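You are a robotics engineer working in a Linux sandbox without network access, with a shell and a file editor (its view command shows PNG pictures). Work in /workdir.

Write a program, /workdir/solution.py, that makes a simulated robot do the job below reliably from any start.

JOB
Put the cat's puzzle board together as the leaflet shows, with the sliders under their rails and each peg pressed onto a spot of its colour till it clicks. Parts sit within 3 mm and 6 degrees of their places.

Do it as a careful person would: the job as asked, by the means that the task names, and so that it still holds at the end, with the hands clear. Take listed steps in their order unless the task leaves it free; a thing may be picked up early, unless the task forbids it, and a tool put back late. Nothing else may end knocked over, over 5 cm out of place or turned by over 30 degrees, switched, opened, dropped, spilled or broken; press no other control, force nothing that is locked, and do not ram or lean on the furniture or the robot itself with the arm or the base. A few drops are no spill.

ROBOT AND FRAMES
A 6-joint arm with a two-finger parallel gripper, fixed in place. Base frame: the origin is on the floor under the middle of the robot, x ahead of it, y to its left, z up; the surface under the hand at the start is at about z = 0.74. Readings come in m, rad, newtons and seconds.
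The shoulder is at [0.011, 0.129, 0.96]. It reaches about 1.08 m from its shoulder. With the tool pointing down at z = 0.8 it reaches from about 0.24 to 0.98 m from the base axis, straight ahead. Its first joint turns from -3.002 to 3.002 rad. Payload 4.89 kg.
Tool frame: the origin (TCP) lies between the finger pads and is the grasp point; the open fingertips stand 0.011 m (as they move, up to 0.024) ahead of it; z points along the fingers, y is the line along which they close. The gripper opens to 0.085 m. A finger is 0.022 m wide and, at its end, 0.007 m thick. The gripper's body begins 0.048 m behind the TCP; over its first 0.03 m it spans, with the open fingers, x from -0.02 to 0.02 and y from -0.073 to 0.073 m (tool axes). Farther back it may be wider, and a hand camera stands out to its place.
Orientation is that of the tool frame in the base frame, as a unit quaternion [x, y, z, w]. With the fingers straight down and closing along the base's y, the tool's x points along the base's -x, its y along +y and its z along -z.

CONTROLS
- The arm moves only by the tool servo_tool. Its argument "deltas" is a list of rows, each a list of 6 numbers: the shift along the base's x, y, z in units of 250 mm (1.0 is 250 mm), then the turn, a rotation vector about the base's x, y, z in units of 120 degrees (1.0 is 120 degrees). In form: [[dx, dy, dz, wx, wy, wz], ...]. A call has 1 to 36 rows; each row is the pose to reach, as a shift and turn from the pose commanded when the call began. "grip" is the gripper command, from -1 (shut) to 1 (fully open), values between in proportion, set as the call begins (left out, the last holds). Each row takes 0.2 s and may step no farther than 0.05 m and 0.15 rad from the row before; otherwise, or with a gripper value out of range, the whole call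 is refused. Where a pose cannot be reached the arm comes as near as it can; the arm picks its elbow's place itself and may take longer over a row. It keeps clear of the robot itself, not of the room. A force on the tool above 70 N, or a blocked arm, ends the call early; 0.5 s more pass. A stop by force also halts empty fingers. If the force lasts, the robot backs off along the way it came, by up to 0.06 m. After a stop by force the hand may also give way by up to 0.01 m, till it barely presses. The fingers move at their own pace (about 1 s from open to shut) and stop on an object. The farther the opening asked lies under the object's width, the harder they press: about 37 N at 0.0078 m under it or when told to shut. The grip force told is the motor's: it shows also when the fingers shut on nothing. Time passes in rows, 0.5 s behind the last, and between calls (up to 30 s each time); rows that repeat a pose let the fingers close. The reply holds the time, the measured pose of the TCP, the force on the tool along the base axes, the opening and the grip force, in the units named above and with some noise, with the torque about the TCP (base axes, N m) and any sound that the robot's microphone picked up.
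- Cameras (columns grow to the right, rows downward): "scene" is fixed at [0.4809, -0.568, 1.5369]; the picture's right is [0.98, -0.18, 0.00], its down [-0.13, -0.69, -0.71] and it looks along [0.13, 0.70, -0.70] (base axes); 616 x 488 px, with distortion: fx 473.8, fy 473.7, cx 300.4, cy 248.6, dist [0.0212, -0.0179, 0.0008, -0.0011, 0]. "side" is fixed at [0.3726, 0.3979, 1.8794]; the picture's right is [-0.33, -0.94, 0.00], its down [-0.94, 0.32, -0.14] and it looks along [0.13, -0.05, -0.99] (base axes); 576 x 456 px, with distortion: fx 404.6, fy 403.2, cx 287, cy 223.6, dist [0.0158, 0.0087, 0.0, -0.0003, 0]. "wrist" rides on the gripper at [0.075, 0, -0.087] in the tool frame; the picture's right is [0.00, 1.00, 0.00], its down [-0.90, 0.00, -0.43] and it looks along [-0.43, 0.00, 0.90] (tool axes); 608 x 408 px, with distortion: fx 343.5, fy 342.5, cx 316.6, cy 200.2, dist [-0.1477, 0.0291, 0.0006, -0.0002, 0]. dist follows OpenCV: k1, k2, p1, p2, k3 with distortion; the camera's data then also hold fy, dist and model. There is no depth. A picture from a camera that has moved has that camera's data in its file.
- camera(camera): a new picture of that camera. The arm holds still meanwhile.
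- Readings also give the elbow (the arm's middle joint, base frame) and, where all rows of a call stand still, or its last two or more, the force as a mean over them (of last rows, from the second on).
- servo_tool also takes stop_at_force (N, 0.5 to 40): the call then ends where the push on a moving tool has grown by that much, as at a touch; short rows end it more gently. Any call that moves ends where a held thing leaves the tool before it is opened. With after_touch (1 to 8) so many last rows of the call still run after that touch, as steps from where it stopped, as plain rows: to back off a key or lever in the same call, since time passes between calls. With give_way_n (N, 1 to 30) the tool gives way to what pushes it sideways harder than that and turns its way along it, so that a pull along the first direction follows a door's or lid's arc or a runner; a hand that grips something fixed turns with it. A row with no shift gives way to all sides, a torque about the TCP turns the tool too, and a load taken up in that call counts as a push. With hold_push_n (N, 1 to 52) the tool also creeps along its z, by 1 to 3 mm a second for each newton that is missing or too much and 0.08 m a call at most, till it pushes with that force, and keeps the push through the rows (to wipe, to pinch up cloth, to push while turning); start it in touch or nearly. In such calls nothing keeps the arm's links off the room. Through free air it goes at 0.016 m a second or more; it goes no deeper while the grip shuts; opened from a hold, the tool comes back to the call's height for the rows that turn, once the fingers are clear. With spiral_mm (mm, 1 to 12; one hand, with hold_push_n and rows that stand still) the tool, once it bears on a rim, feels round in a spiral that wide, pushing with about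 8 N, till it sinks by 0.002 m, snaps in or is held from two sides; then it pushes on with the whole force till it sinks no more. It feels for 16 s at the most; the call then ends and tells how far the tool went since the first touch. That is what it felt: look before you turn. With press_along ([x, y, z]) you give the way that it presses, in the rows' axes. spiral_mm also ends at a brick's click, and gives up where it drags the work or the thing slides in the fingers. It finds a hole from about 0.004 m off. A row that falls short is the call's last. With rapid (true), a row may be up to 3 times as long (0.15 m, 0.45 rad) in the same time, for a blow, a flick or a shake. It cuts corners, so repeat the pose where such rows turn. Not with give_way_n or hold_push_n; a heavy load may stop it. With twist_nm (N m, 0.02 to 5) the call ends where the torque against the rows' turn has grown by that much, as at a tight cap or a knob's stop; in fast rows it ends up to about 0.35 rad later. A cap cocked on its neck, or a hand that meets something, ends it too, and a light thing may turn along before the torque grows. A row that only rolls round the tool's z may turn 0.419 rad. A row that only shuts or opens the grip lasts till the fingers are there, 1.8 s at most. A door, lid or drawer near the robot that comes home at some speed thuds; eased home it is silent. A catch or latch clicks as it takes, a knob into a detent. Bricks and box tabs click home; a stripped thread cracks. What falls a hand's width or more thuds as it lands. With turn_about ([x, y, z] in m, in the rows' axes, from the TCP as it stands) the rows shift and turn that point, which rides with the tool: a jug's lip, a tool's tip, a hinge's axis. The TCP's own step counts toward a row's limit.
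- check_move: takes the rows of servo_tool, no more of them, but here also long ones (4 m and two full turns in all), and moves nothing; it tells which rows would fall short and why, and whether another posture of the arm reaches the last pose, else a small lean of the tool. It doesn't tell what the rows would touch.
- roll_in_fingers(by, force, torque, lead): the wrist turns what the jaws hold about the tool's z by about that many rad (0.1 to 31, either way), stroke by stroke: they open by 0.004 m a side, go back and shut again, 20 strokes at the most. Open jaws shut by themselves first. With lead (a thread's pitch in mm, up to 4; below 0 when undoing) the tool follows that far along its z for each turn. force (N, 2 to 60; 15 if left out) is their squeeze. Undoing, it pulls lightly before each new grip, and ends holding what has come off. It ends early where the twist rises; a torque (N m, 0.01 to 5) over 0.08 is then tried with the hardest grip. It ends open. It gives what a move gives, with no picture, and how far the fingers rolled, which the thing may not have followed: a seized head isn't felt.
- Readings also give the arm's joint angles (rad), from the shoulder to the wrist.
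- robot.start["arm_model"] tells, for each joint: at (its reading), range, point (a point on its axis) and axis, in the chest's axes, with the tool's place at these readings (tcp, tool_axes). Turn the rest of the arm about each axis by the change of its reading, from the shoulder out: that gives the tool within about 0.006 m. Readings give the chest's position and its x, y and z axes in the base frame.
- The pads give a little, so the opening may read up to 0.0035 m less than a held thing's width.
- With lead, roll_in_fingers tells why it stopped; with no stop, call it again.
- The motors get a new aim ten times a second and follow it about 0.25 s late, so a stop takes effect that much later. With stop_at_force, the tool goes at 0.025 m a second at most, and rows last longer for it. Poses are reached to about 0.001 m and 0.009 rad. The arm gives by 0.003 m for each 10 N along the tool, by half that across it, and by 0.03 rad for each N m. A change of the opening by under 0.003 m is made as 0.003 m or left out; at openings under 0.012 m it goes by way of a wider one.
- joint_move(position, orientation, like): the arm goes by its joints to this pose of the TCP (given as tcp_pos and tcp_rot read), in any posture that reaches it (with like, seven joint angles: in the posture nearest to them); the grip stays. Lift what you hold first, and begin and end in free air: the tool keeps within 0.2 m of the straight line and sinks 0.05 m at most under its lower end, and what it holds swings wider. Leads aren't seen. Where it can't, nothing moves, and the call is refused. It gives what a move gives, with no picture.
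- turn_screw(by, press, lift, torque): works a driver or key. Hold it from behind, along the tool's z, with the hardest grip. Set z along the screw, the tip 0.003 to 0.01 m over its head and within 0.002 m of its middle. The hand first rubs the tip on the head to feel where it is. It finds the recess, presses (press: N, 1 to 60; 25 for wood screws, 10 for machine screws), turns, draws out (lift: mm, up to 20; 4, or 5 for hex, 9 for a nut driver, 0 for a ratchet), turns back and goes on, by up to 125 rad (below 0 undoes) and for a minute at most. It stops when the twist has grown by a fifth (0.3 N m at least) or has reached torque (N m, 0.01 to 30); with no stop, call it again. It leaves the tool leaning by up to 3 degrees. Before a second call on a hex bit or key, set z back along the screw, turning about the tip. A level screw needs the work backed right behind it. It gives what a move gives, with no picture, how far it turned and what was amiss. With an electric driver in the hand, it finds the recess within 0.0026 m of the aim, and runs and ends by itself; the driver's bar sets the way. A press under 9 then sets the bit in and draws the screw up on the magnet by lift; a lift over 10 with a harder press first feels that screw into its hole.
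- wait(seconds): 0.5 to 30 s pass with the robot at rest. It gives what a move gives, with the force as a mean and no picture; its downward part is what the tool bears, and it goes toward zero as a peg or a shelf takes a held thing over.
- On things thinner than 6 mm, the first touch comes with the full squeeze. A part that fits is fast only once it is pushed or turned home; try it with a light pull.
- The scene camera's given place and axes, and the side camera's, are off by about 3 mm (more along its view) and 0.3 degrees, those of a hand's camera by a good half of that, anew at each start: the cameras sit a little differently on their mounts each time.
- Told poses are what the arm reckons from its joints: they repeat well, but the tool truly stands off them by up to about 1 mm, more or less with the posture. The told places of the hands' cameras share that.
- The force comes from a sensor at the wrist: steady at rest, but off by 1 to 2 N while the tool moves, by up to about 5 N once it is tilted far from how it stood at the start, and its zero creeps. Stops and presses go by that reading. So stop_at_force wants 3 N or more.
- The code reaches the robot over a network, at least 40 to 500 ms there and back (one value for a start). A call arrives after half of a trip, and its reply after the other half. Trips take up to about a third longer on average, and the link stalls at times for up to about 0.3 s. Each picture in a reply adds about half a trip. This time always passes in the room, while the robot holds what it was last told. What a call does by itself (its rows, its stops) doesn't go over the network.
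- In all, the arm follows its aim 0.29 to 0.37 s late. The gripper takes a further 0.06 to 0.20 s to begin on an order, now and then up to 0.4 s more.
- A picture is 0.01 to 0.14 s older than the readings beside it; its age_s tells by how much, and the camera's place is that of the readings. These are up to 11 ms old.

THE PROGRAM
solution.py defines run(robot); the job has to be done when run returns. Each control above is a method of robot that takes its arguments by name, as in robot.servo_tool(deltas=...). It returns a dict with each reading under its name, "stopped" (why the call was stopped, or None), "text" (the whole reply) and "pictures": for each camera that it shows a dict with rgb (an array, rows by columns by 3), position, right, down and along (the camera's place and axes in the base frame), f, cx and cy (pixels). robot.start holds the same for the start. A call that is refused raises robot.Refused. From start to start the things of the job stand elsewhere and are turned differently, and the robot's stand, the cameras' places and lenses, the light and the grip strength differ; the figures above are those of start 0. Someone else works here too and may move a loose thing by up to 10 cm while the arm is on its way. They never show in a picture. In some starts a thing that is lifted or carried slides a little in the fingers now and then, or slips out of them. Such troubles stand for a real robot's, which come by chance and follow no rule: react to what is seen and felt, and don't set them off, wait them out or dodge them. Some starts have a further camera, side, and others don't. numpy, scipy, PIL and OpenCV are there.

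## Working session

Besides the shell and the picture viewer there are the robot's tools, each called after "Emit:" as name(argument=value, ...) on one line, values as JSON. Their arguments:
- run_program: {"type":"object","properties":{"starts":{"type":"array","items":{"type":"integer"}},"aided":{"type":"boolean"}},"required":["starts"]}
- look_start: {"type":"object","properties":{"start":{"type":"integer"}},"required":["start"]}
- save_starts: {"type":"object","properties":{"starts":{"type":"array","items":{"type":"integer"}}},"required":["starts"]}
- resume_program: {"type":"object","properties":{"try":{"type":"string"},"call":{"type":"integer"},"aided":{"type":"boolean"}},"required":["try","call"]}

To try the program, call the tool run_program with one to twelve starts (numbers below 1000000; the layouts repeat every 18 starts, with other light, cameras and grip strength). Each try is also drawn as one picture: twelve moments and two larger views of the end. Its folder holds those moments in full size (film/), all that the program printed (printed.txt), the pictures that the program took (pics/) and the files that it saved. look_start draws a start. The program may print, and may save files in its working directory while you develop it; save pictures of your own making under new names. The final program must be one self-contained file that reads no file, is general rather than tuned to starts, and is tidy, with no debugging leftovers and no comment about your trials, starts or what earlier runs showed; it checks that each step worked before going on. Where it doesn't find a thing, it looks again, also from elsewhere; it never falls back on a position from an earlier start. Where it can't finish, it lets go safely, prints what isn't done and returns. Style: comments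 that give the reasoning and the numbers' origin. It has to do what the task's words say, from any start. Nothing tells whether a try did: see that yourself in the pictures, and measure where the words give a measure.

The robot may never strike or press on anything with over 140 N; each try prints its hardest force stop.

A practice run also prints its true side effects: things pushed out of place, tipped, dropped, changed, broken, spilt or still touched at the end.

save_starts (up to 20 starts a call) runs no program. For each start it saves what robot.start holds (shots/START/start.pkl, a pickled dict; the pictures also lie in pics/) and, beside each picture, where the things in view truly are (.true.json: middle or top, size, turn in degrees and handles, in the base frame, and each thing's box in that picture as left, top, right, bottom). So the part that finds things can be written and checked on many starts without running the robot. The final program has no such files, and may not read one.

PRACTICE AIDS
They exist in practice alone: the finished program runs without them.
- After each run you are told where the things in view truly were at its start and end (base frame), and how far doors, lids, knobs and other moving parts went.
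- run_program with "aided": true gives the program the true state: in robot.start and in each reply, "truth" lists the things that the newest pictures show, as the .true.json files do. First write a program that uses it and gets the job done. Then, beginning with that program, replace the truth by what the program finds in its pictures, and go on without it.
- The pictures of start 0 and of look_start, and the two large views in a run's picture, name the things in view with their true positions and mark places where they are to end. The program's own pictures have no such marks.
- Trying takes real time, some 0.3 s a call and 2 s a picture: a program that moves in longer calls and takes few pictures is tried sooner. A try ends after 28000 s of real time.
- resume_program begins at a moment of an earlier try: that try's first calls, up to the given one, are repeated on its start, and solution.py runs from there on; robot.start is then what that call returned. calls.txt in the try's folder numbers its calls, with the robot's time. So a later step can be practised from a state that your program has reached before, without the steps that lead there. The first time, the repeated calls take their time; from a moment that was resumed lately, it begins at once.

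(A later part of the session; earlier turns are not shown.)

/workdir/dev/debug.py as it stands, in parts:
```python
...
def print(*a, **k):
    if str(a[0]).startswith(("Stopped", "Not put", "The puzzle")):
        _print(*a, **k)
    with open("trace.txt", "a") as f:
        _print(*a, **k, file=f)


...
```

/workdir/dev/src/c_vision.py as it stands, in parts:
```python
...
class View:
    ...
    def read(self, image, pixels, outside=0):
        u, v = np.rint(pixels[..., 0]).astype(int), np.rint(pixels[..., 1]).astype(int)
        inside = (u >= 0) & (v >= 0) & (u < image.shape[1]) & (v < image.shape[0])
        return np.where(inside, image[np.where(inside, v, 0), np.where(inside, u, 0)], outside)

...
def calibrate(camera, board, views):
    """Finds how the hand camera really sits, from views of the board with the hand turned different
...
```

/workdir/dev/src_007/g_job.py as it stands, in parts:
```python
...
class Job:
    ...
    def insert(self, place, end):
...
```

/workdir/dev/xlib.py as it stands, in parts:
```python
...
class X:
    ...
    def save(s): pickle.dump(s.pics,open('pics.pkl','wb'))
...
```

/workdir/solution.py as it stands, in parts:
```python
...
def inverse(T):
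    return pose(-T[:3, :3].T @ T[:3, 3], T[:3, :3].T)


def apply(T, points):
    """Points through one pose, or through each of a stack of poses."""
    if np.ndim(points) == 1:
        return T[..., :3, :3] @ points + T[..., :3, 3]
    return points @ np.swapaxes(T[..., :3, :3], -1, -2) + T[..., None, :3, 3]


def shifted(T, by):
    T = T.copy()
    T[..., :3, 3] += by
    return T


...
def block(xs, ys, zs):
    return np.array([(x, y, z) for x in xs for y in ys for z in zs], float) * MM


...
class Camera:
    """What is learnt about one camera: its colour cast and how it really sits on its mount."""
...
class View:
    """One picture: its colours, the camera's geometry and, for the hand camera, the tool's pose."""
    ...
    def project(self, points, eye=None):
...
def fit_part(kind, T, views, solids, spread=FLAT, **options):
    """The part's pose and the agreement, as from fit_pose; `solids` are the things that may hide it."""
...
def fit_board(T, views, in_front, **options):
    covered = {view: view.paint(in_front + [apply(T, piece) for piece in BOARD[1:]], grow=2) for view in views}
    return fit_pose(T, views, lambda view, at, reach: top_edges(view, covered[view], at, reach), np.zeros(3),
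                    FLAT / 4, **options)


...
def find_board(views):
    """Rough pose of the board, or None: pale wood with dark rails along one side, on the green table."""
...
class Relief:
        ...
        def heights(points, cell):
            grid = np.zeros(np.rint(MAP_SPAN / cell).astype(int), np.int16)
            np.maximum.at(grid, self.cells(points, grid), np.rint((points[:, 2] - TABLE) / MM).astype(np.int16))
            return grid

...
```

Emit:
run_program(starts=[100,101,102,103,104,105,106,107,108,109,110,111])

```text
start 100: the program ran to its end; ended at 1503 s after 756 calls; force stops 0; side effects: none; picture: runs/021_start100/film.png
truly, at the start (base frame, m): puzzle board middle [0.79, 0.0, 0.758], turned -90.0 degrees; red slider middle [0.833, -0.508, 0.753], turned -101.0 degrees; yellow slider middle [0.615, -0.212, 0.753], turned -72.0 degrees; blue slider middle [1.039, -0.406, 0.753], turned -120.0 degrees; stop pin middle [0.819, -0.201, 0.761], turned -172.0 degrees; notched upright middle [0.581, 0.077, 0.782], turned -59.0 degrees; notched upright middle [0.868, 0.221, 0.782], turned -129.0 degrees; notched upright middle [0.804, 0.301, 0.782], turned -36.0 degrees; green treat drum middle [0.988, 0.317, 0.759], turned 35.0 degrees; purple treat drum middle [0.725, 0.226, 0.759], turned -20.0 degrees; treat cup middle [0.62, 0.163, 0.758], turned -177.0 degrees; cup cover middle [0.879, -0.319, 0.755], turned 15.0 degrees; treat cup middle [0.625, 0.347, 0.758], turned -27.0 degrees; cup cover middle [0.716, -0.238, 0.755], turned -89.0 degrees; tall orange peg middle [0.931, -0.127, 0.75], turned -86.0 degrees; short teal peg middle [0.604, -0.125, 0.75], turned -124.0 degrees
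truly, at the end (base frame, m): puzzle board middle [0.79, 0.003, 0.758], turned -89.0 degrees; red slider middle [0.725, 0.106, 0.777], turned -90.0 degrees; yellow slider middle [0.726, 0.056, 0.777], turned -91.0 degrees; blue slider middle [0.726, 0.005, 0.777], turned -88.0 degrees; stop pin middle [0.726, -0.046, 0.768], turned -156.0 degrees; notched upright middle [0.853, 0.132, 0.789], turned 90.0 degrees; notched upright middle [0.853, 0.05, 0.789], turned -89.0 degrees; notched upright middle [0.854, -0.032, 0.789], turned -90.0 degrees; green treat drum middle [0.853, 0.092, 0.819], turned -90.0 degrees; purple treat drum middle [0.854, 0.01, 0.819], turned -90.0 degrees; treat cup middle [0.853, -0.114, 0.765], turned 168.0 degrees; cup cover middle [0.789, -0.114, 0.791], turned 30.0 degrees; treat cup middle [0.789, -0.114, 0.765], turned -57.0 degrees; cup cover middle [0.854, -0.114, 0.791], turned -73.0 degrees; tall orange peg middle [0.791, 0.064, 0.793], turned 165.0 degrees; short teal peg middle [0.791, 0.101, 0.781], turned -3.0 degrees
Setback: the jaws didn't get the red slider
Setback: the teal peg has shifted in the jaws
Setback: stopped in row 2: the held thing left the tool; the commanded pose is now the measured one
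Setback: the upright is no longer where it was
The puzzle is put together.

start 101: the program ran to its end; ended at 1127 s after 610 calls; force stops 0; side effects: none; picture: runs/021_start101/film.png
truly, at the start (base frame, m): puzzle board middle [0.84, 0.05, 0.758], turned -90.0 degrees; red slider middle [0.651, -0.288, 0.753], turned 142.0 degrees; yellow slider middle [0.67, 0.037, 0.753], turned 65.0 degrees; blue slider middle [0.688, -0.206, 0.753], turned -109.0 degrees; stop pin middle [0.632, -0.138, 0.761], turned -110.0 degrees; notched upright middle [0.704, 0.27, 0.782], turned 6.0 degrees; notched upright middle [0.766, 0.559, 0.782], turned 76.0 degrees; notched upright middle [1.003, 0.366, 0.782], turned 120.0 degrees; green treat drum middle [0.715, 0.352, 0.759], turned 71.0 degrees; purple treat drum middle [0.857, 0.416, 0.759], turned 93.0 degrees; treat cup middle [0.681, 0.193, 0.758], turned 5.0 degrees; cup cover middle [0.755, -0.48, 0.755], turned 87.0 degrees; treat cup middle [0.706, 0.473, 0.758], turned 76.0 degrees; cup cover middle [1.064, -0.289, 0.755], turned 178.0 degrees; tall orange peg middle [1.01, 0.039, 0.75], turned 97.0 degrees; short teal peg middle [0.678, -0.437, 0.75], turned -11.0 degrees
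truly, at the end (base frame, m): puzzle board middle [0.84, 0.05, 0.758], turned -90.0 degrees; red slider middle [0.776, 0.154, 0.777], turned 91.0 degrees; yellow slider middle [0.776, 0.103, 0.777], turned 90.0 degrees; blue slider middle [0.776, 0.053, 0.777], turned -91.0 degrees; stop pin middle [0.776, 0.002, 0.768], turned -95.0 degrees; notched upright middle [0.904, 0.178, 0.789], turned -90.0 degrees; notched upright middle [0.904, 0.014, 0.789], turned 90.0 degrees; notched upright middle [0.904, 0.096, 0.789], turned 90.0 degrees; green treat drum middle [0.904, 0.136, 0.819], turned 90.0 degrees; purple treat drum middle [0.903, 0.054, 0.82], turned -90.0 degrees; treat cup middle [0.903, -0.068, 0.765], turned -10.0 degrees; cup cover middle [0.838, -0.068, 0.791], turned 118.0 degrees; treat cup middle [0.838, -0.068, 0.765], turned 31.0 degrees; cup cover middle [0.902, -0.068, 0.791], turned 177.0 degrees; tall orange peg middle [0.842, 0.111, 0.793], turned -79.0 degrees; short teal peg middle [0.842, 0.0, 0.781], turned 113.0 degrees
The puzzle is put together.

start 102: the program ran to its end; ended at 1286 s after 643 calls; force stops 0; side effects: none; picture: runs/021_start102/film.png
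truly, at the start (base frame, m): puzzle board middle [0.761, -0.063, 0.758], turned -95.0 degrees; red slider middle [0.843, -0.514, 0.753], turned 121.0 degrees; yellow slider middle [0.576, -0.025, 0.753], turned 60.0 degrees; blue slider middle [0.725, -0.534, 0.753], turned -93.0 degrees; stop pin middle [0.929, 0.024, 0.761], turned 139.0 degrees; notched upright middle [0.752, 0.313, 0.782], turned 24.0 degrees; notched upright middle [0.641, 0.264, 0.782], turned -173.0 degrees; notched upright middle [0.594, 0.375, 0.782], turned -173.0 degrees; green treat drum middle [0.699, 0.164, 0.759], turned -89.0 degrees; purple treat drum middle [0.96, 0.298, 0.759], turned 82.0 degrees; treat cup middle [0.77, 0.231, 0.758], turned -24.0 degrees; cup cover middle [0.689, -0.305, 0.755], turned -28.0 degrees; treat cup middle [0.941, 0.172, 0.758], turned -28.0 degrees; cup cover middle [0.595, -0.419, 0.755], turned 136.0 degrees; tall orange peg middle [0.999, -0.062, 0.75], turned 102.0 degrees; short teal peg middle [0.928, -0.124, 0.75], turned 0.0 degrees
truly, at the end (base frame, m): puzzle board middle [0.759, -0.063, 0.758], turned -95.0 degrees; red slider middle [0.704, 0.046, 0.777], turned 85.0 degrees; yellow slider middle [0.7, -0.005, 0.777], turned 85.0 degrees; blue slider middle [0.695, -0.056, 0.777], turned -96.0 degrees; stop pin middle [0.691, -0.105, 0.768], turned 118.0 degrees; notched upright middle [0.827, -0.023, 0.789], turned 85.0 degrees; notched upright middle [0.835, 0.059, 0.789], turned 85.0 degrees; notched upright middle [0.82, -0.104, 0.789], turned 85.0 degrees; green treat drum middle [0.831, 0.018, 0.819], turned 85.0 degrees; purple treat drum middle [0.824, -0.064, 0.82], turned -95.0 degrees; treat cup middle [0.747,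 -0.181, 0.765], turned -59.0 degrees; cup cover middle [0.81, -0.186, 0.791], turned -18.0 degrees; treat cup middle [0.81, -0.187, 0.765], turned -48.0 degrees; cup cover middle [0.747, -0.181, 0.791], turned 161.0 degrees; tall orange peg middle [0.774, 0.072, 0.793], turned 139.0 degrees; short teal peg middle [0.763, -0.039, 0.781], turned -156.0 degrees
Setback: stopped in row 6: the held thing left the tool; the commanded pose is now the measured one
The puzzle is put together.

start 103: the program ran to its end; ended at 1164 s after 643 calls; force stops 0; side effects: none; picture: runs/021_start103/film.png
truly, at the start (base frame, m): puzzle board middle [0.724, -0.053, 0.758], turned 84.0 degrees; red slider middle [0.699, -0.288, 0.753], turned 8.0 degrees; yellow slider middle [0.604, -0.316, 0.753], turned -105.0 degrees; blue slider middle [0.742, -0.523, 0.753], turned 107.0 degrees; stop pin middle [0.651, 0.168, 0.761], turned -85.0 degrees; notched upright middle [0.82, 0.159, 0.782], turned 150.0 degrees; notched upright middle [0.81, 0.311, 0.782], turned 116.0 degrees; notched upright middle [0.641, 0.236, 0.782], turned 139.0 degrees; green treat drum middle [0.706, 0.311, 0.759], turned -81.0 degrees; purple treat drum middle [0.937, 0.347, 0.759], turned 17.0 degrees; treat cup middle [0.784, 0.24, 0.758], turned 65.0 degrees; cup cover middle [1.053, -0.366, 0.755], turned 179.0 degrees; treat cup middle [0.722, 0.426, 0.758], turned -111.0 degrees; cup cover middle [0.912, -0.488, 0.755], turned -129.0 degrees; tall orange peg middle [0.677, -0.407, 0.75], turned 95.0 degrees; short teal peg middle [0.867, -0.303, 0.75], turned 149.0 degrees
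truly, at the end (base frame, m): puzzle board middle [0.723, -0.052, 0.758], turned 84.0 degrees; red slider middle [0.776, -0.162, 0.777], turned 85.0 degrees; yellow slider middle [0.781, -0.112, 0.777], turned -97.0 degrees; blue slider middle [0.786, -0.061, 0.777], turned 85.0 degrees; stop pin middle [0.792, -0.012, 0.768], turned -90.0 degrees; notched upright middle [0.646, -0.173, 0.789], turned 84.0 degrees; notched upright middle [0.663, -0.01, 0.789], turned 84.0 degrees; notched upright middle [0.654, -0.091, 0.789], turned 84.0 degrees; green treat drum middle [0.649, -0.132, 0.819], turned 84.0 degrees; purple treat drum middle [0.659, -0.051, 0.82], turned 84.0 degrees; treat cup middle [0.674, 0.071, 0.765], turned 87.0 degrees; cup cover middle [0.675, 0.071, 0.791], turned -143.0 degrees; treat cup middle [0.739, 0.065, 0.765], turned -147.0 degrees; cup cover middle [0.738, 0.065, 0.791], turned -105.0 degrees; tall orange peg middle [0.723, -0.039, 0.793], turned -111.0 degrees; short teal peg middle [0.711, -0.149, 0.781], turned -75.0 degrees
Setback: stopped in row 7: the held thing left the tool; the commanded pose is now the measured one
Setback: stopped in row 9: the held thing left the tool; the commanded pose is now the measured one
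The puzzle is put together.

start 104: the program ran to its end; ended at 1130 s after 609 calls; force stops 0; side effects: none; picture: runs/021_start104/film.png
truly, at the start (base frame, m): puzzle board middle [0.841, 0.075, 0.758], turned -91.0 degrees; red slider middle [0.932, -0.367, 0.753], turned -16.0 degrees; yellow slider middle [0.677, -0.308, 0.753], turned -133.0 degrees; blue slider middle [0.674, -0.398, 0.753], turned 52.0 degrees; stop pin middle [0.821, -0.131, 0.761], turned 81.0 degrees; notched upright middle [1.013, 0.344, 0.782], turned -78.0 degrees; notched upright middle [0.653, 0.267, 0.782], turned 115.0 degrees; notched upright middle [0.783, 0.352, 0.782], turned -96.0 degrees; green treat drum middle [0.753, 0.524, 0.759], turned 154.0 degrees; purple treat drum middle [0.67, -0.07, 0.759], turned -154.0 degrees; treat cup middle [0.685, 0.119, 0.758], turned 58.0 degrees; cup cover middle [0.888, -0.153, 0.755], turned 10.0 degrees; treat cup middle [0.683, 0.392, 0.758], turned 62.0 degrees; cup cover middle [0.772, -0.267, 0.755], turned 18.0 degrees; tall orange peg middle [0.983, -0.034, 0.75], turned 125.0 degrees; short teal peg middle [1.099, -0.216, 0.75], turned 21.0 degrees
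truly, at the end (base frame, m): puzzle board middle [0.84, 0.076, 0.758], turned -90.0 degrees; red slider middle [0.777, 0.18, 0.777], turned 90.0 degrees; yellow slider middle [0.777, 0.13, 0.777], turned -90.0 degrees; blue slider middle [0.777, 0.078, 0.777], turned 90.0 degrees; stop pin middle [0.776, 0.028, 0.768], turned 81.0 degrees; notched upright middle [0.904, 0.121, 0.789], turned -90.0 degrees; notched upright middle [0.905, 0.203, 0.789], turned 90.0 degrees; notched upright middle [0.904, 0.039, 0.789], turned -90.0 degrees; green treat drum middle [0.904, 0.163, 0.819], turned -90.0 degrees; purple treat drum middle [0.903, 0.081, 0.82], turned 89.0 degrees; treat cup middle [0.902, -0.042, 0.765], turned 42.0 degrees; cup cover middle [0.902, -0.043, 0.791], turned 10.0 degrees; treat cup middle [0.838, -0.042, 0.765], turned 32.0 degrees; cup cover middle [0.838, -0.042, 0.791], turned 33.0 degrees; tall orange peg middle [0.843, 0.211, 0.793], turned -104.0 degrees; short teal peg middle [0.842, 0.1, 0.781], turned -169.0 degrees
The puzzle is put together.

start 105: the program ran to its end; ended at 1167 s after 644 calls; force stops 0; side effects: none; picture: runs/021_start105/film.png
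truly, at the start (base frame, m): puzzle board middle [0.776, 0.045, 0.758], turned -93.0 degrees; red slider middle [0.581, -0.339, 0.753], turned -64.0 degrees; yellow slider middle [0.573, -0.128, 0.753], turned 62.0 degrees; blue slider middle [0.695, -0.232, 0.753], turned -36.0 degrees; stop pin middle [0.631, 0.111, 0.761], turned -51.0 degrees; notched upright middle [0.759, 0.562, 0.782], turned -96.0 degrees; notched upright middle [0.77, 0.401, 0.782], turned -147.0 degrees; notched upright middle [0.668, 0.436, 0.782], turned -161.0 degrees; green treat drum middle [0.746, 0.466, 0.759], turned -8.0 degrees; purple treat drum middle [0.896, 0.323, 0.759], turned 22.0 degrees; treat cup middle [0.67, 0.321, 0.758], turned 141.0 degrees; cup cover middle [0.548, 0.131, 0.755], turned -72.0 degrees; treat cup middle [0.577, 0.309, 0.758], turned -139.0 degrees; cup cover middle [0.694, -0.403, 0.755], turned -58.0 degrees; tall orange peg middle [0.837, -0.165, 0.75], turned 28.0 degrees; short teal peg middle [0.593, -0.238, 0.75], turned -149.0 degrees
truly, at the end (base frame, m): puzzle board middle [0.774, 0.044, 0.758], turned -94.0 degrees; red slider middle [0.717, 0.151, 0.777], turned -93.0 degrees; yellow slider middle [0.714, 0.1, 0.777], turned 87.0 degrees; blue slider middle [0.711, 0.05, 0.777], turned -93.0 degrees; stop pin middle [0.708, 0.0, 0.768], turned -70.0 degrees; notched upright middle [0.836, 0.004, 0.789], turned -93.0 degrees; notched upright middle [0.846, 0.167, 0.789], turned -93.0 degrees; notched upright middle [0.841, 0.085, 0.789], turned 86.0 degrees; green treat drum middle [0.843, 0.126, 0.82], turned 86.0 degrees; purple treat drum middle [0.838, 0.044, 0.82], turned -93.0 degrees; treat cup middle [0.829, -0.078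, 0.765], turned 111.0 degrees; cup cover middle [0.829, -0.079, 0.791], turned -83.0 degrees; treat cup middle [0.765, -0.074, 0.765], turned -172.0 degrees; cup cover middle [0.764, -0.074, 0.791], turned -32.0 degrees; tall orange peg middle [0.785, 0.178, 0.793], turned -114.0 degrees; short teal peg middle [0.778, 0.067, 0.781], turned -6.0 degrees
Setback: stopped in row 2: the held thing left the tool; the commanded pose is now the measured one
Setback: the jaws didn't get the cover
The puzzle is put together.

start 106: the program ran to its end; ended at 1049 s after 592 calls; force stops 0; side effects: none; picture: runs/021_start106/film.png
truly, at the start (base frame, m): puzzle board middle [0.766, 0.045, 0.758], turned 1.0 degrees; red slider middle [0.655, -0.271, 0.753], turned -162.0 degrees; yellow slider middle [0.673, -0.441, 0.753], turned -68.0 degrees; blue slider middle [0.845, -0.413, 0.753], turned 127.0 degrees; stop pin middle [0.868, -0.341, 0.761], turned 70.0 degrees; notched upright middle [0.889, 0.415, 0.782], turned -27.0 degrees; notched upright middle [0.859, 0.255, 0.782], turned 92.0 degrees; notched upright middle [0.655, 0.379, 0.782], turned 105.0 degrees; green treat drum middle [0.793, 0.4, 0.759], turned -10.0 degrees; purple treat drum middle [0.746, 0.212, 0.759], turned -26.0 degrees; treat cup middle [0.632, 0.24, 0.758], turned 26.0 degrees; cup cover middle [1.013, -0.302, 0.755], turned 150.0 degrees; treat cup middle [0.767, 0.297, 0.758], turned 169.0 degrees; cup cover middle [0.739, -0.241, 0.755], turned -101.0 degrees; tall orange peg middle [0.689, -0.15, 0.75], turned -30.0 degrees; short teal peg middle [0.917, -0.326, 0.75], turned 61.0 degrees
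truly, at the end (base frame, m): puzzle board middle [0.761, 0.042, 0.758], turned 2.0 degrees; red slider middle [0.659, -0.025, 0.777], turned -178.0 degrees; yellow slider middle [0.71, -0.023, 0.777], turned 2.0 degrees; blue slider middle [0.76, -0.022, 0.777], turned -178.0 degrees; stop pin middle [0.81, -0.02, 0.768], turned 86.0 degrees; notched upright middle [0.795, 0.108, 0.789], turned -178.0 degrees; notched upright middle [0.631, 0.103, 0.789], turned 2.0 degrees; notched upright middle [0.713, 0.105, 0.789], turned 2.0 degrees; green treat drum middle [0.672, 0.103, 0.819], turned 2.0 degrees; purple treat drum middle [0.754, 0.105, 0.819], turned 2.0 degrees; treat cup middle [0.877, 0.107, 0.765], turned 13.0 degrees; cup cover middle [0.878, 0.043, 0.791], turned 152.0 degrees; treat cup middle [0.878, 0.043, 0.765], turned 111.0 degrees; cup cover middle [0.877, 0.107, 0.791], turned -69.0 degrees; tall orange peg middle [0.626, 0.04, 0.793], turned -145.0 degrees; short teal peg middle [0.811, 0.046, 0.781], turned -34.0 degrees
Setback: the yellow slider doesn't sit in its place
The puzzle is put together.

start 107: the program ran to its end; ended at 1023 s after 591 calls; force stops 0; side effects: none; picture: runs/021_start107/film.png
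truly, at the start (base frame, m): puzzle board middle [0.672, 0.011, 0.758], turned -100.0 degrees; red slider middle [0.572, -0.602, 0.753], turned -9.0 degrees; yellow slider middle [0.481, -0.232, 0.753], turned 71.0 degrees; blue slider middle [0.827, -0.325, 0.753], turned 94.0 degrees; stop pin middle [0.743, -0.351, 0.761], turned 134.0 degrees; notched upright middle [0.614, 0.228, 0.782], turned 100.0 degrees; notched upright middle [0.676, 0.351, 0.782], turned -57.0 degrees; notched upright middle [0.897, 0.373, 0.782], turned 5.0 degrees; green treat drum middle [0.89, 0.156, 0.759], turned 45.0 degrees; purple treat drum middle [0.494, 0.11, 0.759], turned 113.0 degrees; treat cup middle [0.551, 0.338, 0.758], turned -81.0 degrees; cup cover middle [0.708, -0.269, 0.755], turned -127.0 degrees; treat cup middle [0.545, 0.247, 0.758], turned -97.0 degrees; cup cover middle [0.644, -0.444, 0.755], turned 104.0 degrees; tall orange peg middle [0.624, -0.24, 0.75], turned -30.0 degrees; short teal peg middle [0.831, -0.429, 0.75], turned -167.0 degrees
truly, at the end (base frame, m): puzzle board middle [0.668, 0.013, 0.758], turned -99.0 degrees; red slider middle [0.622, 0.125, 0.777], turned 81.0 degrees; yellow slider middle [0.613, 0.075, 0.777], turned 80.0 degrees; blue slider middle [0.606, 0.025, 0.777], turned 81.0 degrees; stop pin middle [0.597, -0.024, 0.768], turned 153.0 degrees; notched upright middle [0.752, 0.129, 0.789], turned 81.0 degrees; notched upright middle [0.739, 0.048, 0.789], turned -99.0 degrees; notched upright middle [0.726, -0.033, 0.789], turned -99.0 degrees; green treat drum middle [0.745, 0.088, 0.819], turned 81.0 degrees; purple treat drum middle [0.731, 0.008, 0.819], turned 81.0 degrees; treat cup middle [0.647, -0.103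, 0.765], turned -121.0 degrees; cup cover middle [0.71, -0.114, 0.791], turned -122.0 degrees; treat cup middle [0.71, -0.114, 0.765], turned -136.0 degrees; cup cover middle [0.647, -0.103, 0.791], turned 124.0 degrees; tall orange peg middle [0.68, 0.073, 0.793], turned -128.0 degrees; short teal peg middle [0.662, -0.036, 0.781], turned -66.0 degrees
Setback: the jaws didn't get the red slider
Setback: stopped in row 2: the held thing left the tool; the commanded pose is now the measured one
The puzzle is put together.

start 108: the program ran to its end; ended at 1188 s after 650 calls; force stops 0; side effects: none; picture: runs/021_start108/film.png
truly, at the start (base frame, m): puzzle board middle [0.756, 0.275, 0.758], turned 95.0 degrees; red slider middle [0.635, -0.235, 0.753], turned 100.0 degrees; yellow slider middle [0.592, -0.073, 0.753], turned -174.0 degrees; blue slider middle [0.534, 0.01, 0.753], turned 111.0 degrees; stop pin middle [0.561, 0.211, 0.761], turned -42.0 degrees; notched upright middle [0.777, 0.518, 0.782], turned 13.0 degrees; notched upright middle [0.833, 0.574, 0.782], turned -147.0 degrees; notched upright middle [0.681, 0.526, 0.782], turned -60.0 degrees; green treat drum middle [0.6, 0.543, 0.759], turned -66.0 degrees; purple treat drum middle [0.668, 0.645, 0.759], turned -11.0 degrees; treat cup middle [0.589, 0.363, 0.758], turned -66.0 degrees; cup cover middle [0.681, -0.024, 0.755], turned -8.0 degrees; treat cup middle [0.511, 0.659, 0.758], turned -171.0 degrees; cup cover middle [0.556, 0.115, 0.755], turned -109.0 degrees; tall orange peg middle [0.824, 0.049, 0.75], turned -28.0 degrees; short teal peg middle [0.777, -0.183, 0.75], turned -145.0 degrees
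truly, at the end (base frame, m): puzzle board middle [0.753, 0.276, 0.758], turned 93.0 degrees; red slider middle [0.823, 0.176, 0.777], turned 93.0 degrees; yellow slider middle [0.82, 0.226, 0.777], turned -87.0 degrees; blue slider middle [0.816, 0.277, 0.777], turned 93.0 degrees; stop pin middle [0.813, 0.328, 0.768], turned -39.0 degrees; notched upright middle [0.696, 0.144, 0.789], turned -87.0 degrees; notched upright middle [0.687, 0.308, 0.789], turned 93.0 degrees; notched upright middle [0.691, 0.226, 0.789], turned -86.0 degrees; green treat drum middle [0.694, 0.185, 0.819], turned -87.0 degrees; purple treat drum middle [0.688, 0.266, 0.819], turned 93.0 degrees; treat cup middle [0.685, 0.39, 0.765], turned -62.0 degrees; cup cover middle [0.747, 0.393, 0.791], turned 26.0 degrees; treat cup middle [0.748, 0.393, 0.765], turned 162.0 degrees; cup cover middle [0.684, 0.39, 0.791], turned -91.0 degrees; tall orange peg middle [0.754, 0.215, 0.793], turned -123.0 degrees; short teal peg middle [0.748, 0.325, 0.782], turned -4.0 degrees
Setback: the jaws didn't get the yellow slider
Setback: the yellow slider doesn't sit in its place
The puzzle is put together.

start 109: the program ran to its end; ended at 1087 s after 618 calls; force stops 0; side effects: none; picture: runs/021_start109/film.png
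truly, at the start (base frame, m): puzzle board middle [0.809, 0.105, 0.758], turned -90.0 degrees; red slider middle [0.635, -0.208, 0.753], turned 26.0 degrees; yellow slider middle [0.905, -0.272, 0.753], turned -180.0 degrees; blue slider middle [0.745, -0.29, 0.753], turned 54.0 degrees; stop pin middle [0.698, -0.214, 0.761], turned 78.0 degrees; notched upright middle [0.852, 0.47, 0.782], turned -180.0 degrees; notched upright middle [0.661, 0.302, 0.782], turned 123.0 degrees; notched upright middle [0.78, 0.397, 0.782], turned 179.0 degrees; green treat drum middle [0.971, 0.377, 0.759], turned -42.0 degrees; purple treat drum middle [0.903, 0.57, 0.759], turned 144.0 degrees; treat cup middle [0.869, 0.396, 0.758], turned 112.0 degrees; cup cover middle [0.654, -0.338, 0.755], turned 80.0 degrees; treat cup middle [0.649, 0.232, 0.758], turned 38.0 degrees; cup cover middle [0.821, -0.251, 0.755], turned 2.0 degrees; tall orange peg middle [0.618, 0.013, 0.75], turned 15.0 degrees; short teal peg middle [0.872, -0.1, 0.75], turned -96.0 degrees
truly, at the end (base frame, m): puzzle board middle [0.808, 0.105, 0.758], turned -90.0 degrees; red slider middle [0.744, 0.209, 0.777], turned 90.0 degrees; yellow slider middle [0.744, 0.158, 0.777], turned -90.0 degrees; blue slider middle [0.744, 0.107, 0.777], turned 91.0 degrees; stop pin middle [0.744, 0.056, 0.768], turned 109.0 degrees; notched upright middle [0.872, 0.069, 0.789], turned 90.0 degrees; notched upright middle [0.872, 0.233, 0.789], turned 90.0 degrees; notched upright middle [0.872, 0.151, 0.789], turned 90.0 degrees; green treat drum middle [0.873, 0.192, 0.819], turned -90.0 degrees; purple treat drum middle [0.873, 0.111, 0.819], turned 90.0 degrees; treat cup middle [0.87, -0.012, 0.765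], turned 82.0 degrees; cup cover middle [0.807, -0.012, 0.791], turned 110.0 degrees; treat cup middle [0.806, -0.012, 0.765], turned 9.0 degrees; cup cover middle [0.87, -0.012, 0.791], turned 17.0 degrees; tall orange peg middle [0.81, 0.166, 0.793], turned -104.0 degrees; short teal peg middle [0.81, 0.203, 0.781], turned -7.0 degrees
The puzzle is put together.

start 110: the program ran to its end; ended at 1158 s after 675 calls; force stops 0; side effects: none; picture: runs/021_start110/film.png
truly, at the start (base frame, m): puzzle board middle [0.82, 0.062, 0.758], turned -91.0 degrees; red slider middle [0.777, -0.257, 0.753], turned 59.0 degrees; yellow slider middle [0.699, -0.19, 0.753], turned -97.0 degrees; blue slider middle [0.704, -0.464, 0.753], turned 59.0 degrees; stop pin middle [0.93, -0.215, 0.761], turned -120.0 degrees; notched upright middle [0.647, 0.291, 0.782], turned -87.0 degrees; notched upright middle [0.938, 0.305, 0.782], turned -64.0 degrees; notched upright middle [1.023, 0.248, 0.782], turned 118.0 degrees; green treat drum middle [0.841, 0.345, 0.759], turned 30.0 degrees; purple treat drum middle [0.645, 0.056, 0.759], turned -119.0 degrees; treat cup middle [0.903, 0.446, 0.758], turned -178.0 degrees; cup cover middle [0.8, -0.161, 0.755], turned -128.0 degrees; treat cup middle [0.672, 0.437, 0.758], turned 175.0 degrees; cup cover middle [0.871, -0.512, 0.755], turned 176.0 degrees; tall orange peg middle [0.995, -0.057, 0.75], turned -51.0 degrees; short teal peg middle [0.657, -0.288, 0.75], turned -125.0 degrees
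truly, at the end (base frame, m): puzzle board middle [0.813, 0.063, 0.758], turned -91.0 degrees; red slider middle [0.751, 0.168, 0.777], turned 89.0 degrees; yellow slider middle [0.75, 0.117, 0.777], turned -91.0 degrees; blue slider middle [0.749, 0.066, 0.777], turned 89.0 degrees; stop pin middle [0.748, 0.016, 0.768], turned -118.0 degrees; notched upright middle [0.876, 0.026, 0.789], turned 90.0 degrees; notched upright middle [0.879, 0.19, 0.789], turned -91.0 degrees; notched upright middle [0.878, 0.108, 0.789], turned 89.0 degrees; green treat drum middle [0.878, 0.149, 0.82], turned 89.0 degrees; purple treat drum middle [0.876, 0.067, 0.819], turned 89.0 degrees; treat cup middle [0.873, -0.056, 0.765], turned 152.0 degrees; cup cover middle [0.874, -0.056, 0.791], turned -129.0 degrees; treat cup middle [0.809, -0.055, 0.765], turned 130.0 degrees; cup cover middle [0.809, -0.055, 0.791], turned -170.0 degrees; tall orange peg middle [0.817, 0.198, 0.793], turned -108.0 degrees; short teal peg middle [0.814, 0.013, 0.781], turned -145.0 degrees
Setback: stopped in row 6: the held thing left the tool; the commanded pose is now the measured one
Setback: stopped in row 11: the held thing left the tool; the commanded pose is now the measured one
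Setback: the upright meets nothing at its place
The puzzle is put together.

start 111: the program ran to its end; ended at 1235 s after 612 calls; force stops 0; side effects: none; picture: runs/021_start111/film.png
truly, at the start (base frame, m): puzzle board middle [0.84, 0.046, 0.758], turned 92.0 degrees; red slider middle [0.947, -0.208, 0.753], turned -70.0 degrees; yellow slider middle [0.682, -0.084, 0.753], turned -126.0 degrees; blue slider middle [0.846, -0.32, 0.753], turned 17.0 degrees; stop pin middle [0.781, -0.356, 0.761], turned 140.0 degrees; notched upright middle [0.743, 0.33, 0.782], turned -92.0 degrees; notched upright middle [0.684, 0.392, 0.782], turned -81.0 degrees; notched upright middle [0.884, 0.282, 0.782], turned -8.0 degrees; green treat drum middle [0.874, 0.363, 0.759], turned 41.0 degrees; purple treat drum middle [0.826, 0.488, 0.759], turned 90.0 degrees; treat cup middle [0.677, 0.063, 0.758], turned 65.0 degrees; cup cover middle [0.948, -0.375, 0.755], turned 31.0 degrees; treat cup middle [0.67, 0.272, 0.758], turned 90.0 degrees; cup cover middle [0.841, -0.471, 0.755], turned 72.0 degrees; tall orange peg middle [0.996, 0.007, 0.75], turned -22.0 degrees; short teal peg middle [0.831, -0.158, 0.75], turned 87.0 degrees
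truly, at the end (base frame, m): puzzle board middle [0.839, 0.045, 0.758], turned 92.0 degrees; red slider middle [0.906, -0.055, 0.777], turned -88.0 degrees; yellow slider middle [0.905, -0.005, 0.777], turned -88.0 degrees; blue slider middle [0.903, 0.045, 0.777], turned 92.0 degrees; stop pin middle [0.902, 0.095, 0.768], turned 172.0 degrees; notched upright middle [0.777, -0.003, 0.789], turned -88.0 degrees; notched upright middle [0.775, 0.079, 0.789], turned -88.0 degrees; notched upright middle [0.78, -0.085, 0.789], turned -88.0 degrees; green treat drum middle [0.778, -0.044, 0.819], turned -88.0 degrees; purple treat drum middle [0.776, 0.038, 0.82], turned -88.0 degrees; treat cup middle [0.774, 0.161, 0.765], turned 68.0 degrees; cup cover middle [0.774, 0.16, 0.791], turned 63.0 degrees; treat cup middle [0.837, 0.163, 0.765], turned 78.0 degrees; cup cover middle [0.838, 0.163, 0.791], turned 119.0 degrees; tall orange peg middle [0.842, -0.09, 0.793], turned 113.0 degrees; short teal peg middle [0.841, -0.053, 0.781], turned 47.0 degrees
The puzzle is put together.
```

```bash
cd /workdir; ls runs/021_start100 runs/021_start100/film; ls runs/021_start100/pics | tail -6; cat runs/021_start100/printed.txt; tail -3 runs/021_start100/calls.txt | cut -c1-250
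```

```text
runs/021_start100:
calls.txt
film
film.png
pics
printed.txt
solution.py

runs/021_start100/film:
00_0s.png
01_59s.png
02_116s.png
03_167s.png
04_240s.png
05_369s.png
06_509s.png
07_778s.png
08_911s.png
09_1068s.png
10_1314s.png
11_1503s.png
811_wrist.json
811_wrist.png
813_wrist.json
813_wrist.png
815_wrist.json
815_wrist.png
Setback: the jaws didn't get the red slider
Setback: the teal peg has shifted in the jaws
Setback: stopped in row 2: the held thing left the tool; the commanded pose is now the measured one
Setback: the upright is no longer where it was
The puzzle is put together.
754 1498.2 s servo_tool
755 1498.8 s camera
756 1502.8 s servo_tool
```

View /workdir/runs/021_start100/film.png

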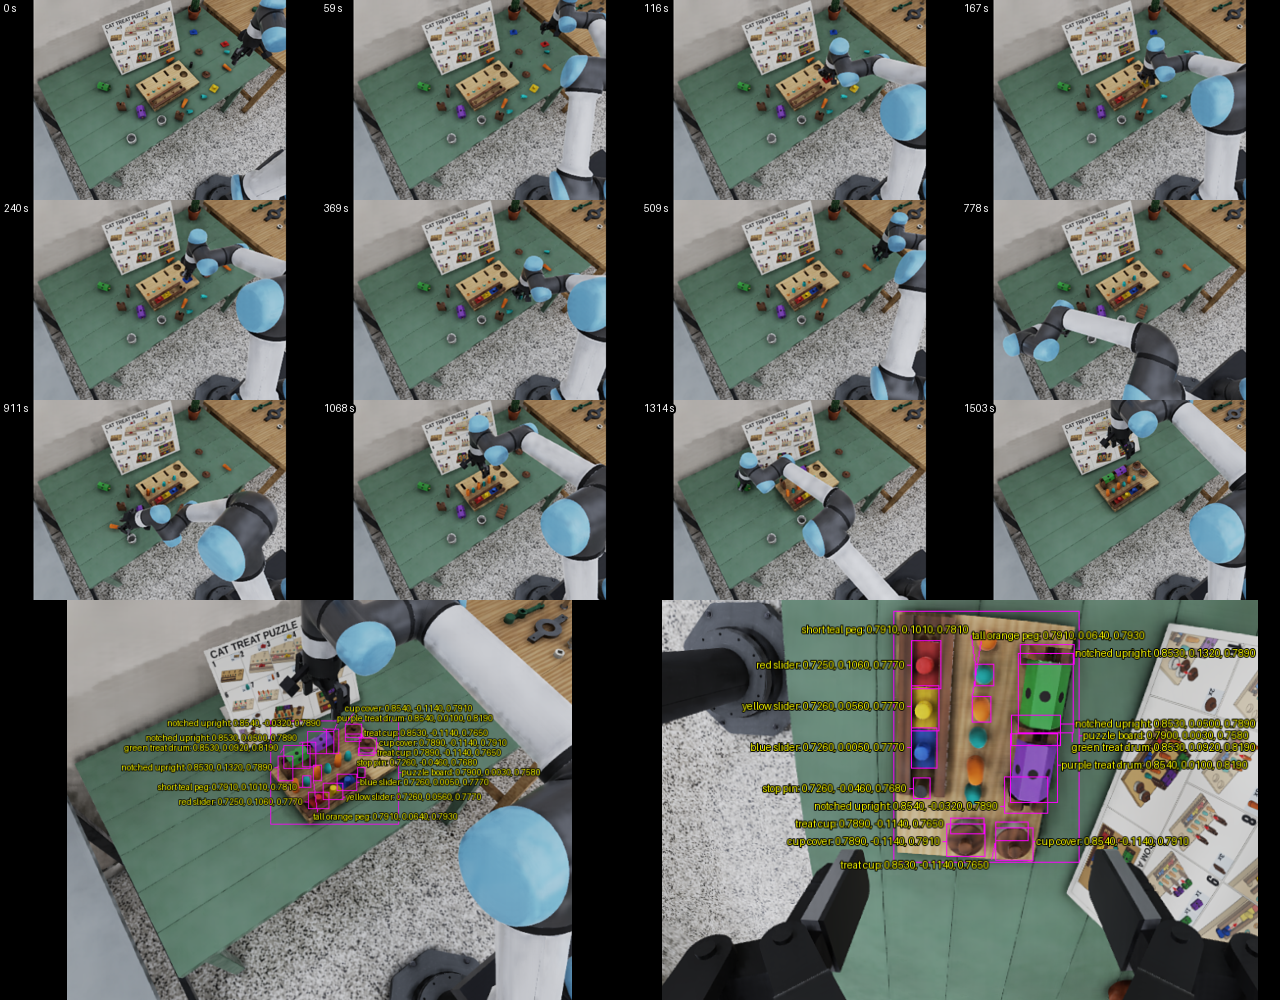

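```bash
cd /workdir/dev; cat > ends.py <<'EOF'
"""Montage of the last close-ups of a run, and an independent fit of all six pegs' heights."""
import sys,glob,json,cv2,numpy as np
sys.path.insert(0,'/workdir')
import solution as S
from PIL import Image
run=sys.argv[1]; tiles=[]
def load(p):
    j=json.load(open(p[:-4]+'.json')); j=dict(j); j['rgb']=np.array(Image.open(p).convert('RGB')); return j
for d in sorted(glob.glob(f'/workdir/runs/{run}_start*'),key=lambda d:int(d.split('start')[1])):
    ps=sorted(glob.glob(d+'/pics/*_wrist.png'),key=lambda p:int(p.split('/')[-1].split('_')[0]))[-3:]
    cam=S.Camera(); views=[S.View(load(p),cam,0.085) for p in ps]
    B=S.find_board(views)
    seats=lambda B:[S.apply(B@pl.pose,pc) for pl in S.PLACES for pc in pl.kind.pieces]
    for _ in range(2): B,ag,_n=S.fit_board(B,views,seats(B),reaches=(12,8,5,3))
    out=[]
    for pl in S.PLACES:
        if pl.kind in S.PEGS:
            solids=[(B,S.BOARD_PLANES)]+[(B@q.pose,q.kind.planes) for q in S.PLACES if q is not pl]
            fits=[S.fit_part(pl.kind,S.shifted(B@pl.pose,S.EZ*z),views,solids,[.004,.004,.006,0,0,0]) for z in (0,.006)]
            T,a=max(fits,key=lambda f:f[1]); e=(S.inverse(B)@T-pl.pose)[:3,3]*1000
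            out.append(f'{np.hypot(*e[:2]):.1f}/{e[2]:+.1f}({a:.1f})')
    print(d.split('/')[-1],f'board {ag:.2f}',' '.join(out))
    v=views[1]; px=v.project(S.apply(B,S.block((-165,165),(-105,105),(0,100))))
    x0,y0=np.maximum(px.min(0).astype(int),0); x1,y1=px.max(0).astype(int)
    im=load(ps[1])['rgb'][y0:y1,x0:x1]; s=min(420/im.shape[1],320/im.shape[0]); im=cv2.resize(im,None,fx=s,fy=s,interpolation=cv2.INTER_CUBIC)
    t=np.zeros((320,420,3),np.uint8); t[:im.shape[0],:im.shape[1]]=im[:320,:420]
    cv2.putText(t,d.split('start')[1],(4,20),0,0.7,(255,255,0),2); tiles.append(t)
while len(tiles)%3: tiles.append(tiles[0]*0)
Image.fromarray(np.vstack([np.hstack(tiles[i:i+3]) for i in range(0,len(tiles),3)])).save(f'/workdir/dev/v/ends_{run}.png')
EOF
python ends.py 021
```

```text
021_start100 board 0.53 3.8/+2.2(0.5) 2.3/+1.1(0.5) 0.8/+1.2(0.5) 6.3/+3.0(0.6) 3.9/+1.7(0.5) 1.9/+0.2(0.4)
021_start101 board 0.58 1.1/-2.0(0.8) 0.2/-2.5(0.8) 0.9/-2.9(0.9) 2.0/-2.0(0.9) 0.6/-1.7(0.9) 0.7/-1.4(0.8)
021_start102 board 1.00 0.5/-2.1(0.7) 0.3/-1.8(0.9) 0.9/-1.9(0.9) 1.7/-2.0(0.9) 0.5/-1.6(0.8) 0.6/-1.1(0.9)
021_start103 board 0.71 1.3/+2.6(0.6) 1.0/+2.1(0.4) 0.7/+1.5(0.6) 1.3/+1.3(0.7) 0.8/+1.5(0.6) 1.2/+2.1(0.4)
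021_start104 board 0.66 1.7/-0.9(0.7) 0.9/-0.4(0.6) 0.5/-0.5(0.7) 3.4/-1.4(0.8) 1.1/-0.3(0.5) 0.8/+0.2(0.5)
021_start105 board 0.45 0.7/-4.6(0.5) 1.0/-1.6(0.5) 2.3/-2.7(0.5) 4.6/-2.9(0.8) 1.4/-2.0(0.5) 1.8/-0.9(0.5)
021_start106 board 0.56 1.5/+2.4(0.5) 0.4/+2.0(0.5) 0.5/+0.5(0.6) 2.9/+0.8(0.7) 1.2/+2.3(0.4) 0.4/+1.3(0.6)
021_start107 board 0.59 2.8/+3.7(0.7) 1.2/+3.1(0.8) 0.4/+2.7(0.8) 4.0/+3.4(0.8) 1.7/+2.5(0.8) 0.6/+2.7(0.8)
021_start108 board 0.70 1.5/-2.5(0.6) 1.0/-2.8(0.5) 1.6/-2.6(0.5) 3.7/-3.7(0.8) 1.4/-2.7(0.7) 0.6/-2.3(0.6)
021_start109 board 0.67 1.1/-3.3(0.9) 0.3/-3.6(1.0) 1.4/-4.3(0.9) 1.5/-2.2(1.0) 0.9/-2.3(1.0) 0.8/-2.9(1.0)
021_start110 board 0.64 2.4/-0.2(0.8) 2.1/-0.5(0.8) 1.6/-1.6(0.8) 2.9/-0.9(0.9) 2.6/+0.0(0.7) 1.8/-0.3(0.7)
021_start111 board 0.51 2.9/+0.8(0.5) 2.2/+0.5(0.5) 1.4/+0.8(0.6) 2.9/+2.9(0.7) 2.5/+2.0(0.4) 1.9/+1.7(0.3)
```

```bash
cd /workdir/dev; python - <<'EOF'
s=open('ends.py').read()
s=s.replace("""key=lambda p:int(p.split('/')[-1].split('_')[0]))[-3:]
    cam=S.Camera(); views""","""key=lambda p:int(p.split('/')[-1].split('_')[0]))
    cam=S.Camera(); first=[S.View(load(p),cam,0.085) for p in ps[1:10]]; ps=ps[-3:]
    S.calibrate(cam,S.fit_board(S.find_board(first[:6]),first[6:],[],reaches=(12,8,5))[0],first)
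    views""")
open('ends.py','w').write(s)
EOF
python ends.py 021
```

```text
021_start100 board 1.00 0.1/+0.8(0.9) 0.2/+0.5(0.9) 0.1/+0.0(0.9) 0.2/+0.3(1.0) 0.3/+0.4(0.8) 0.2/+0.6(0.8)
021_start101 board 1.00 0.4/+1.5(0.9) 0.1/+0.8(0.9) 0.1/+0.0(0.9) 0.9/+1.2(0.8) 0.2/+1.0(0.8) 0.1/+0.9(0.8)
021_start102 board 1.00 0.2/+0.9(0.8) 0.1/+0.5(0.9) 0.3/+0.5(0.9) 0.2/+0.1(0.9) 0.1/+0.4(0.9) 0.1/+0.7(0.9)
021_start103 board 1.00 0.3/+0.9(0.8) 0.2/+0.6(0.8) 0.1/+0.0(0.8) 0.2/+1.1(0.9) 0.3/+0.9(0.8) 0.1/+0.8(0.8)
021_start104 board 1.00 0.3/+0.7(0.9) 0.2/+0.4(0.9) 0.1/+0.2(0.9) 0.3/+0.5(0.9) 0.2/+0.5(0.8) 0.2/+0.6(0.8)
021_start105 board 1.00 0.2/+1.2(0.8) 0.2/+0.7(0.8) 0.1/+0.1(0.9) 0.4/+0.8(0.9) 0.1/+0.6(0.9) 0.1/+0.8(0.9)
021_start106 board 1.00 0.0/+0.2(0.9) 0.1/+0.1(0.9) 0.1/+0.0(0.8) 0.1/+0.3(0.9) 0.1/+0.4(0.9) 0.3/+0.6(0.9)
021_start107 board 1.00 0.5/+1.1(0.8) 0.3/+0.7(0.9) 0.2/+0.4(1.0) 0.6/+0.5(0.8) 0.3/+0.7(0.9) 0.2/+0.9(0.9)
021_start108 board 1.00 0.5/+1.0(0.7) 0.3/+0.6(0.8) 0.4/+0.7(0.9) 0.5/+0.6(0.9) 0.3/+0.9(0.9) 0.3/+0.8(0.9)
021_start109 board 1.00 0.3/+1.0(0.8) 0.2/+0.5(0.9) 0.2/-0.1(0.9) 0.6/+1.0(0.9) 0.5/+1.0(0.9) 0.3/+0.8(0.9)
021_start110 board 1.00 0.1/+0.7(0.9) 0.0/+0.2(0.9) 0.1/-0.3(0.9) 0.3/+0.6(0.9) 0.1/+0.8(0.9) 0.2/+0.5(0.9)
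021_start111 board 1.00 0.3/+0.3(0.8) 0.3/-0.0(0.8) 0.2/-0.3(0.9) 0.3/+0.2(0.9) 0.3/+0.5(0.7) 0.3/+0.5(0.7)
```

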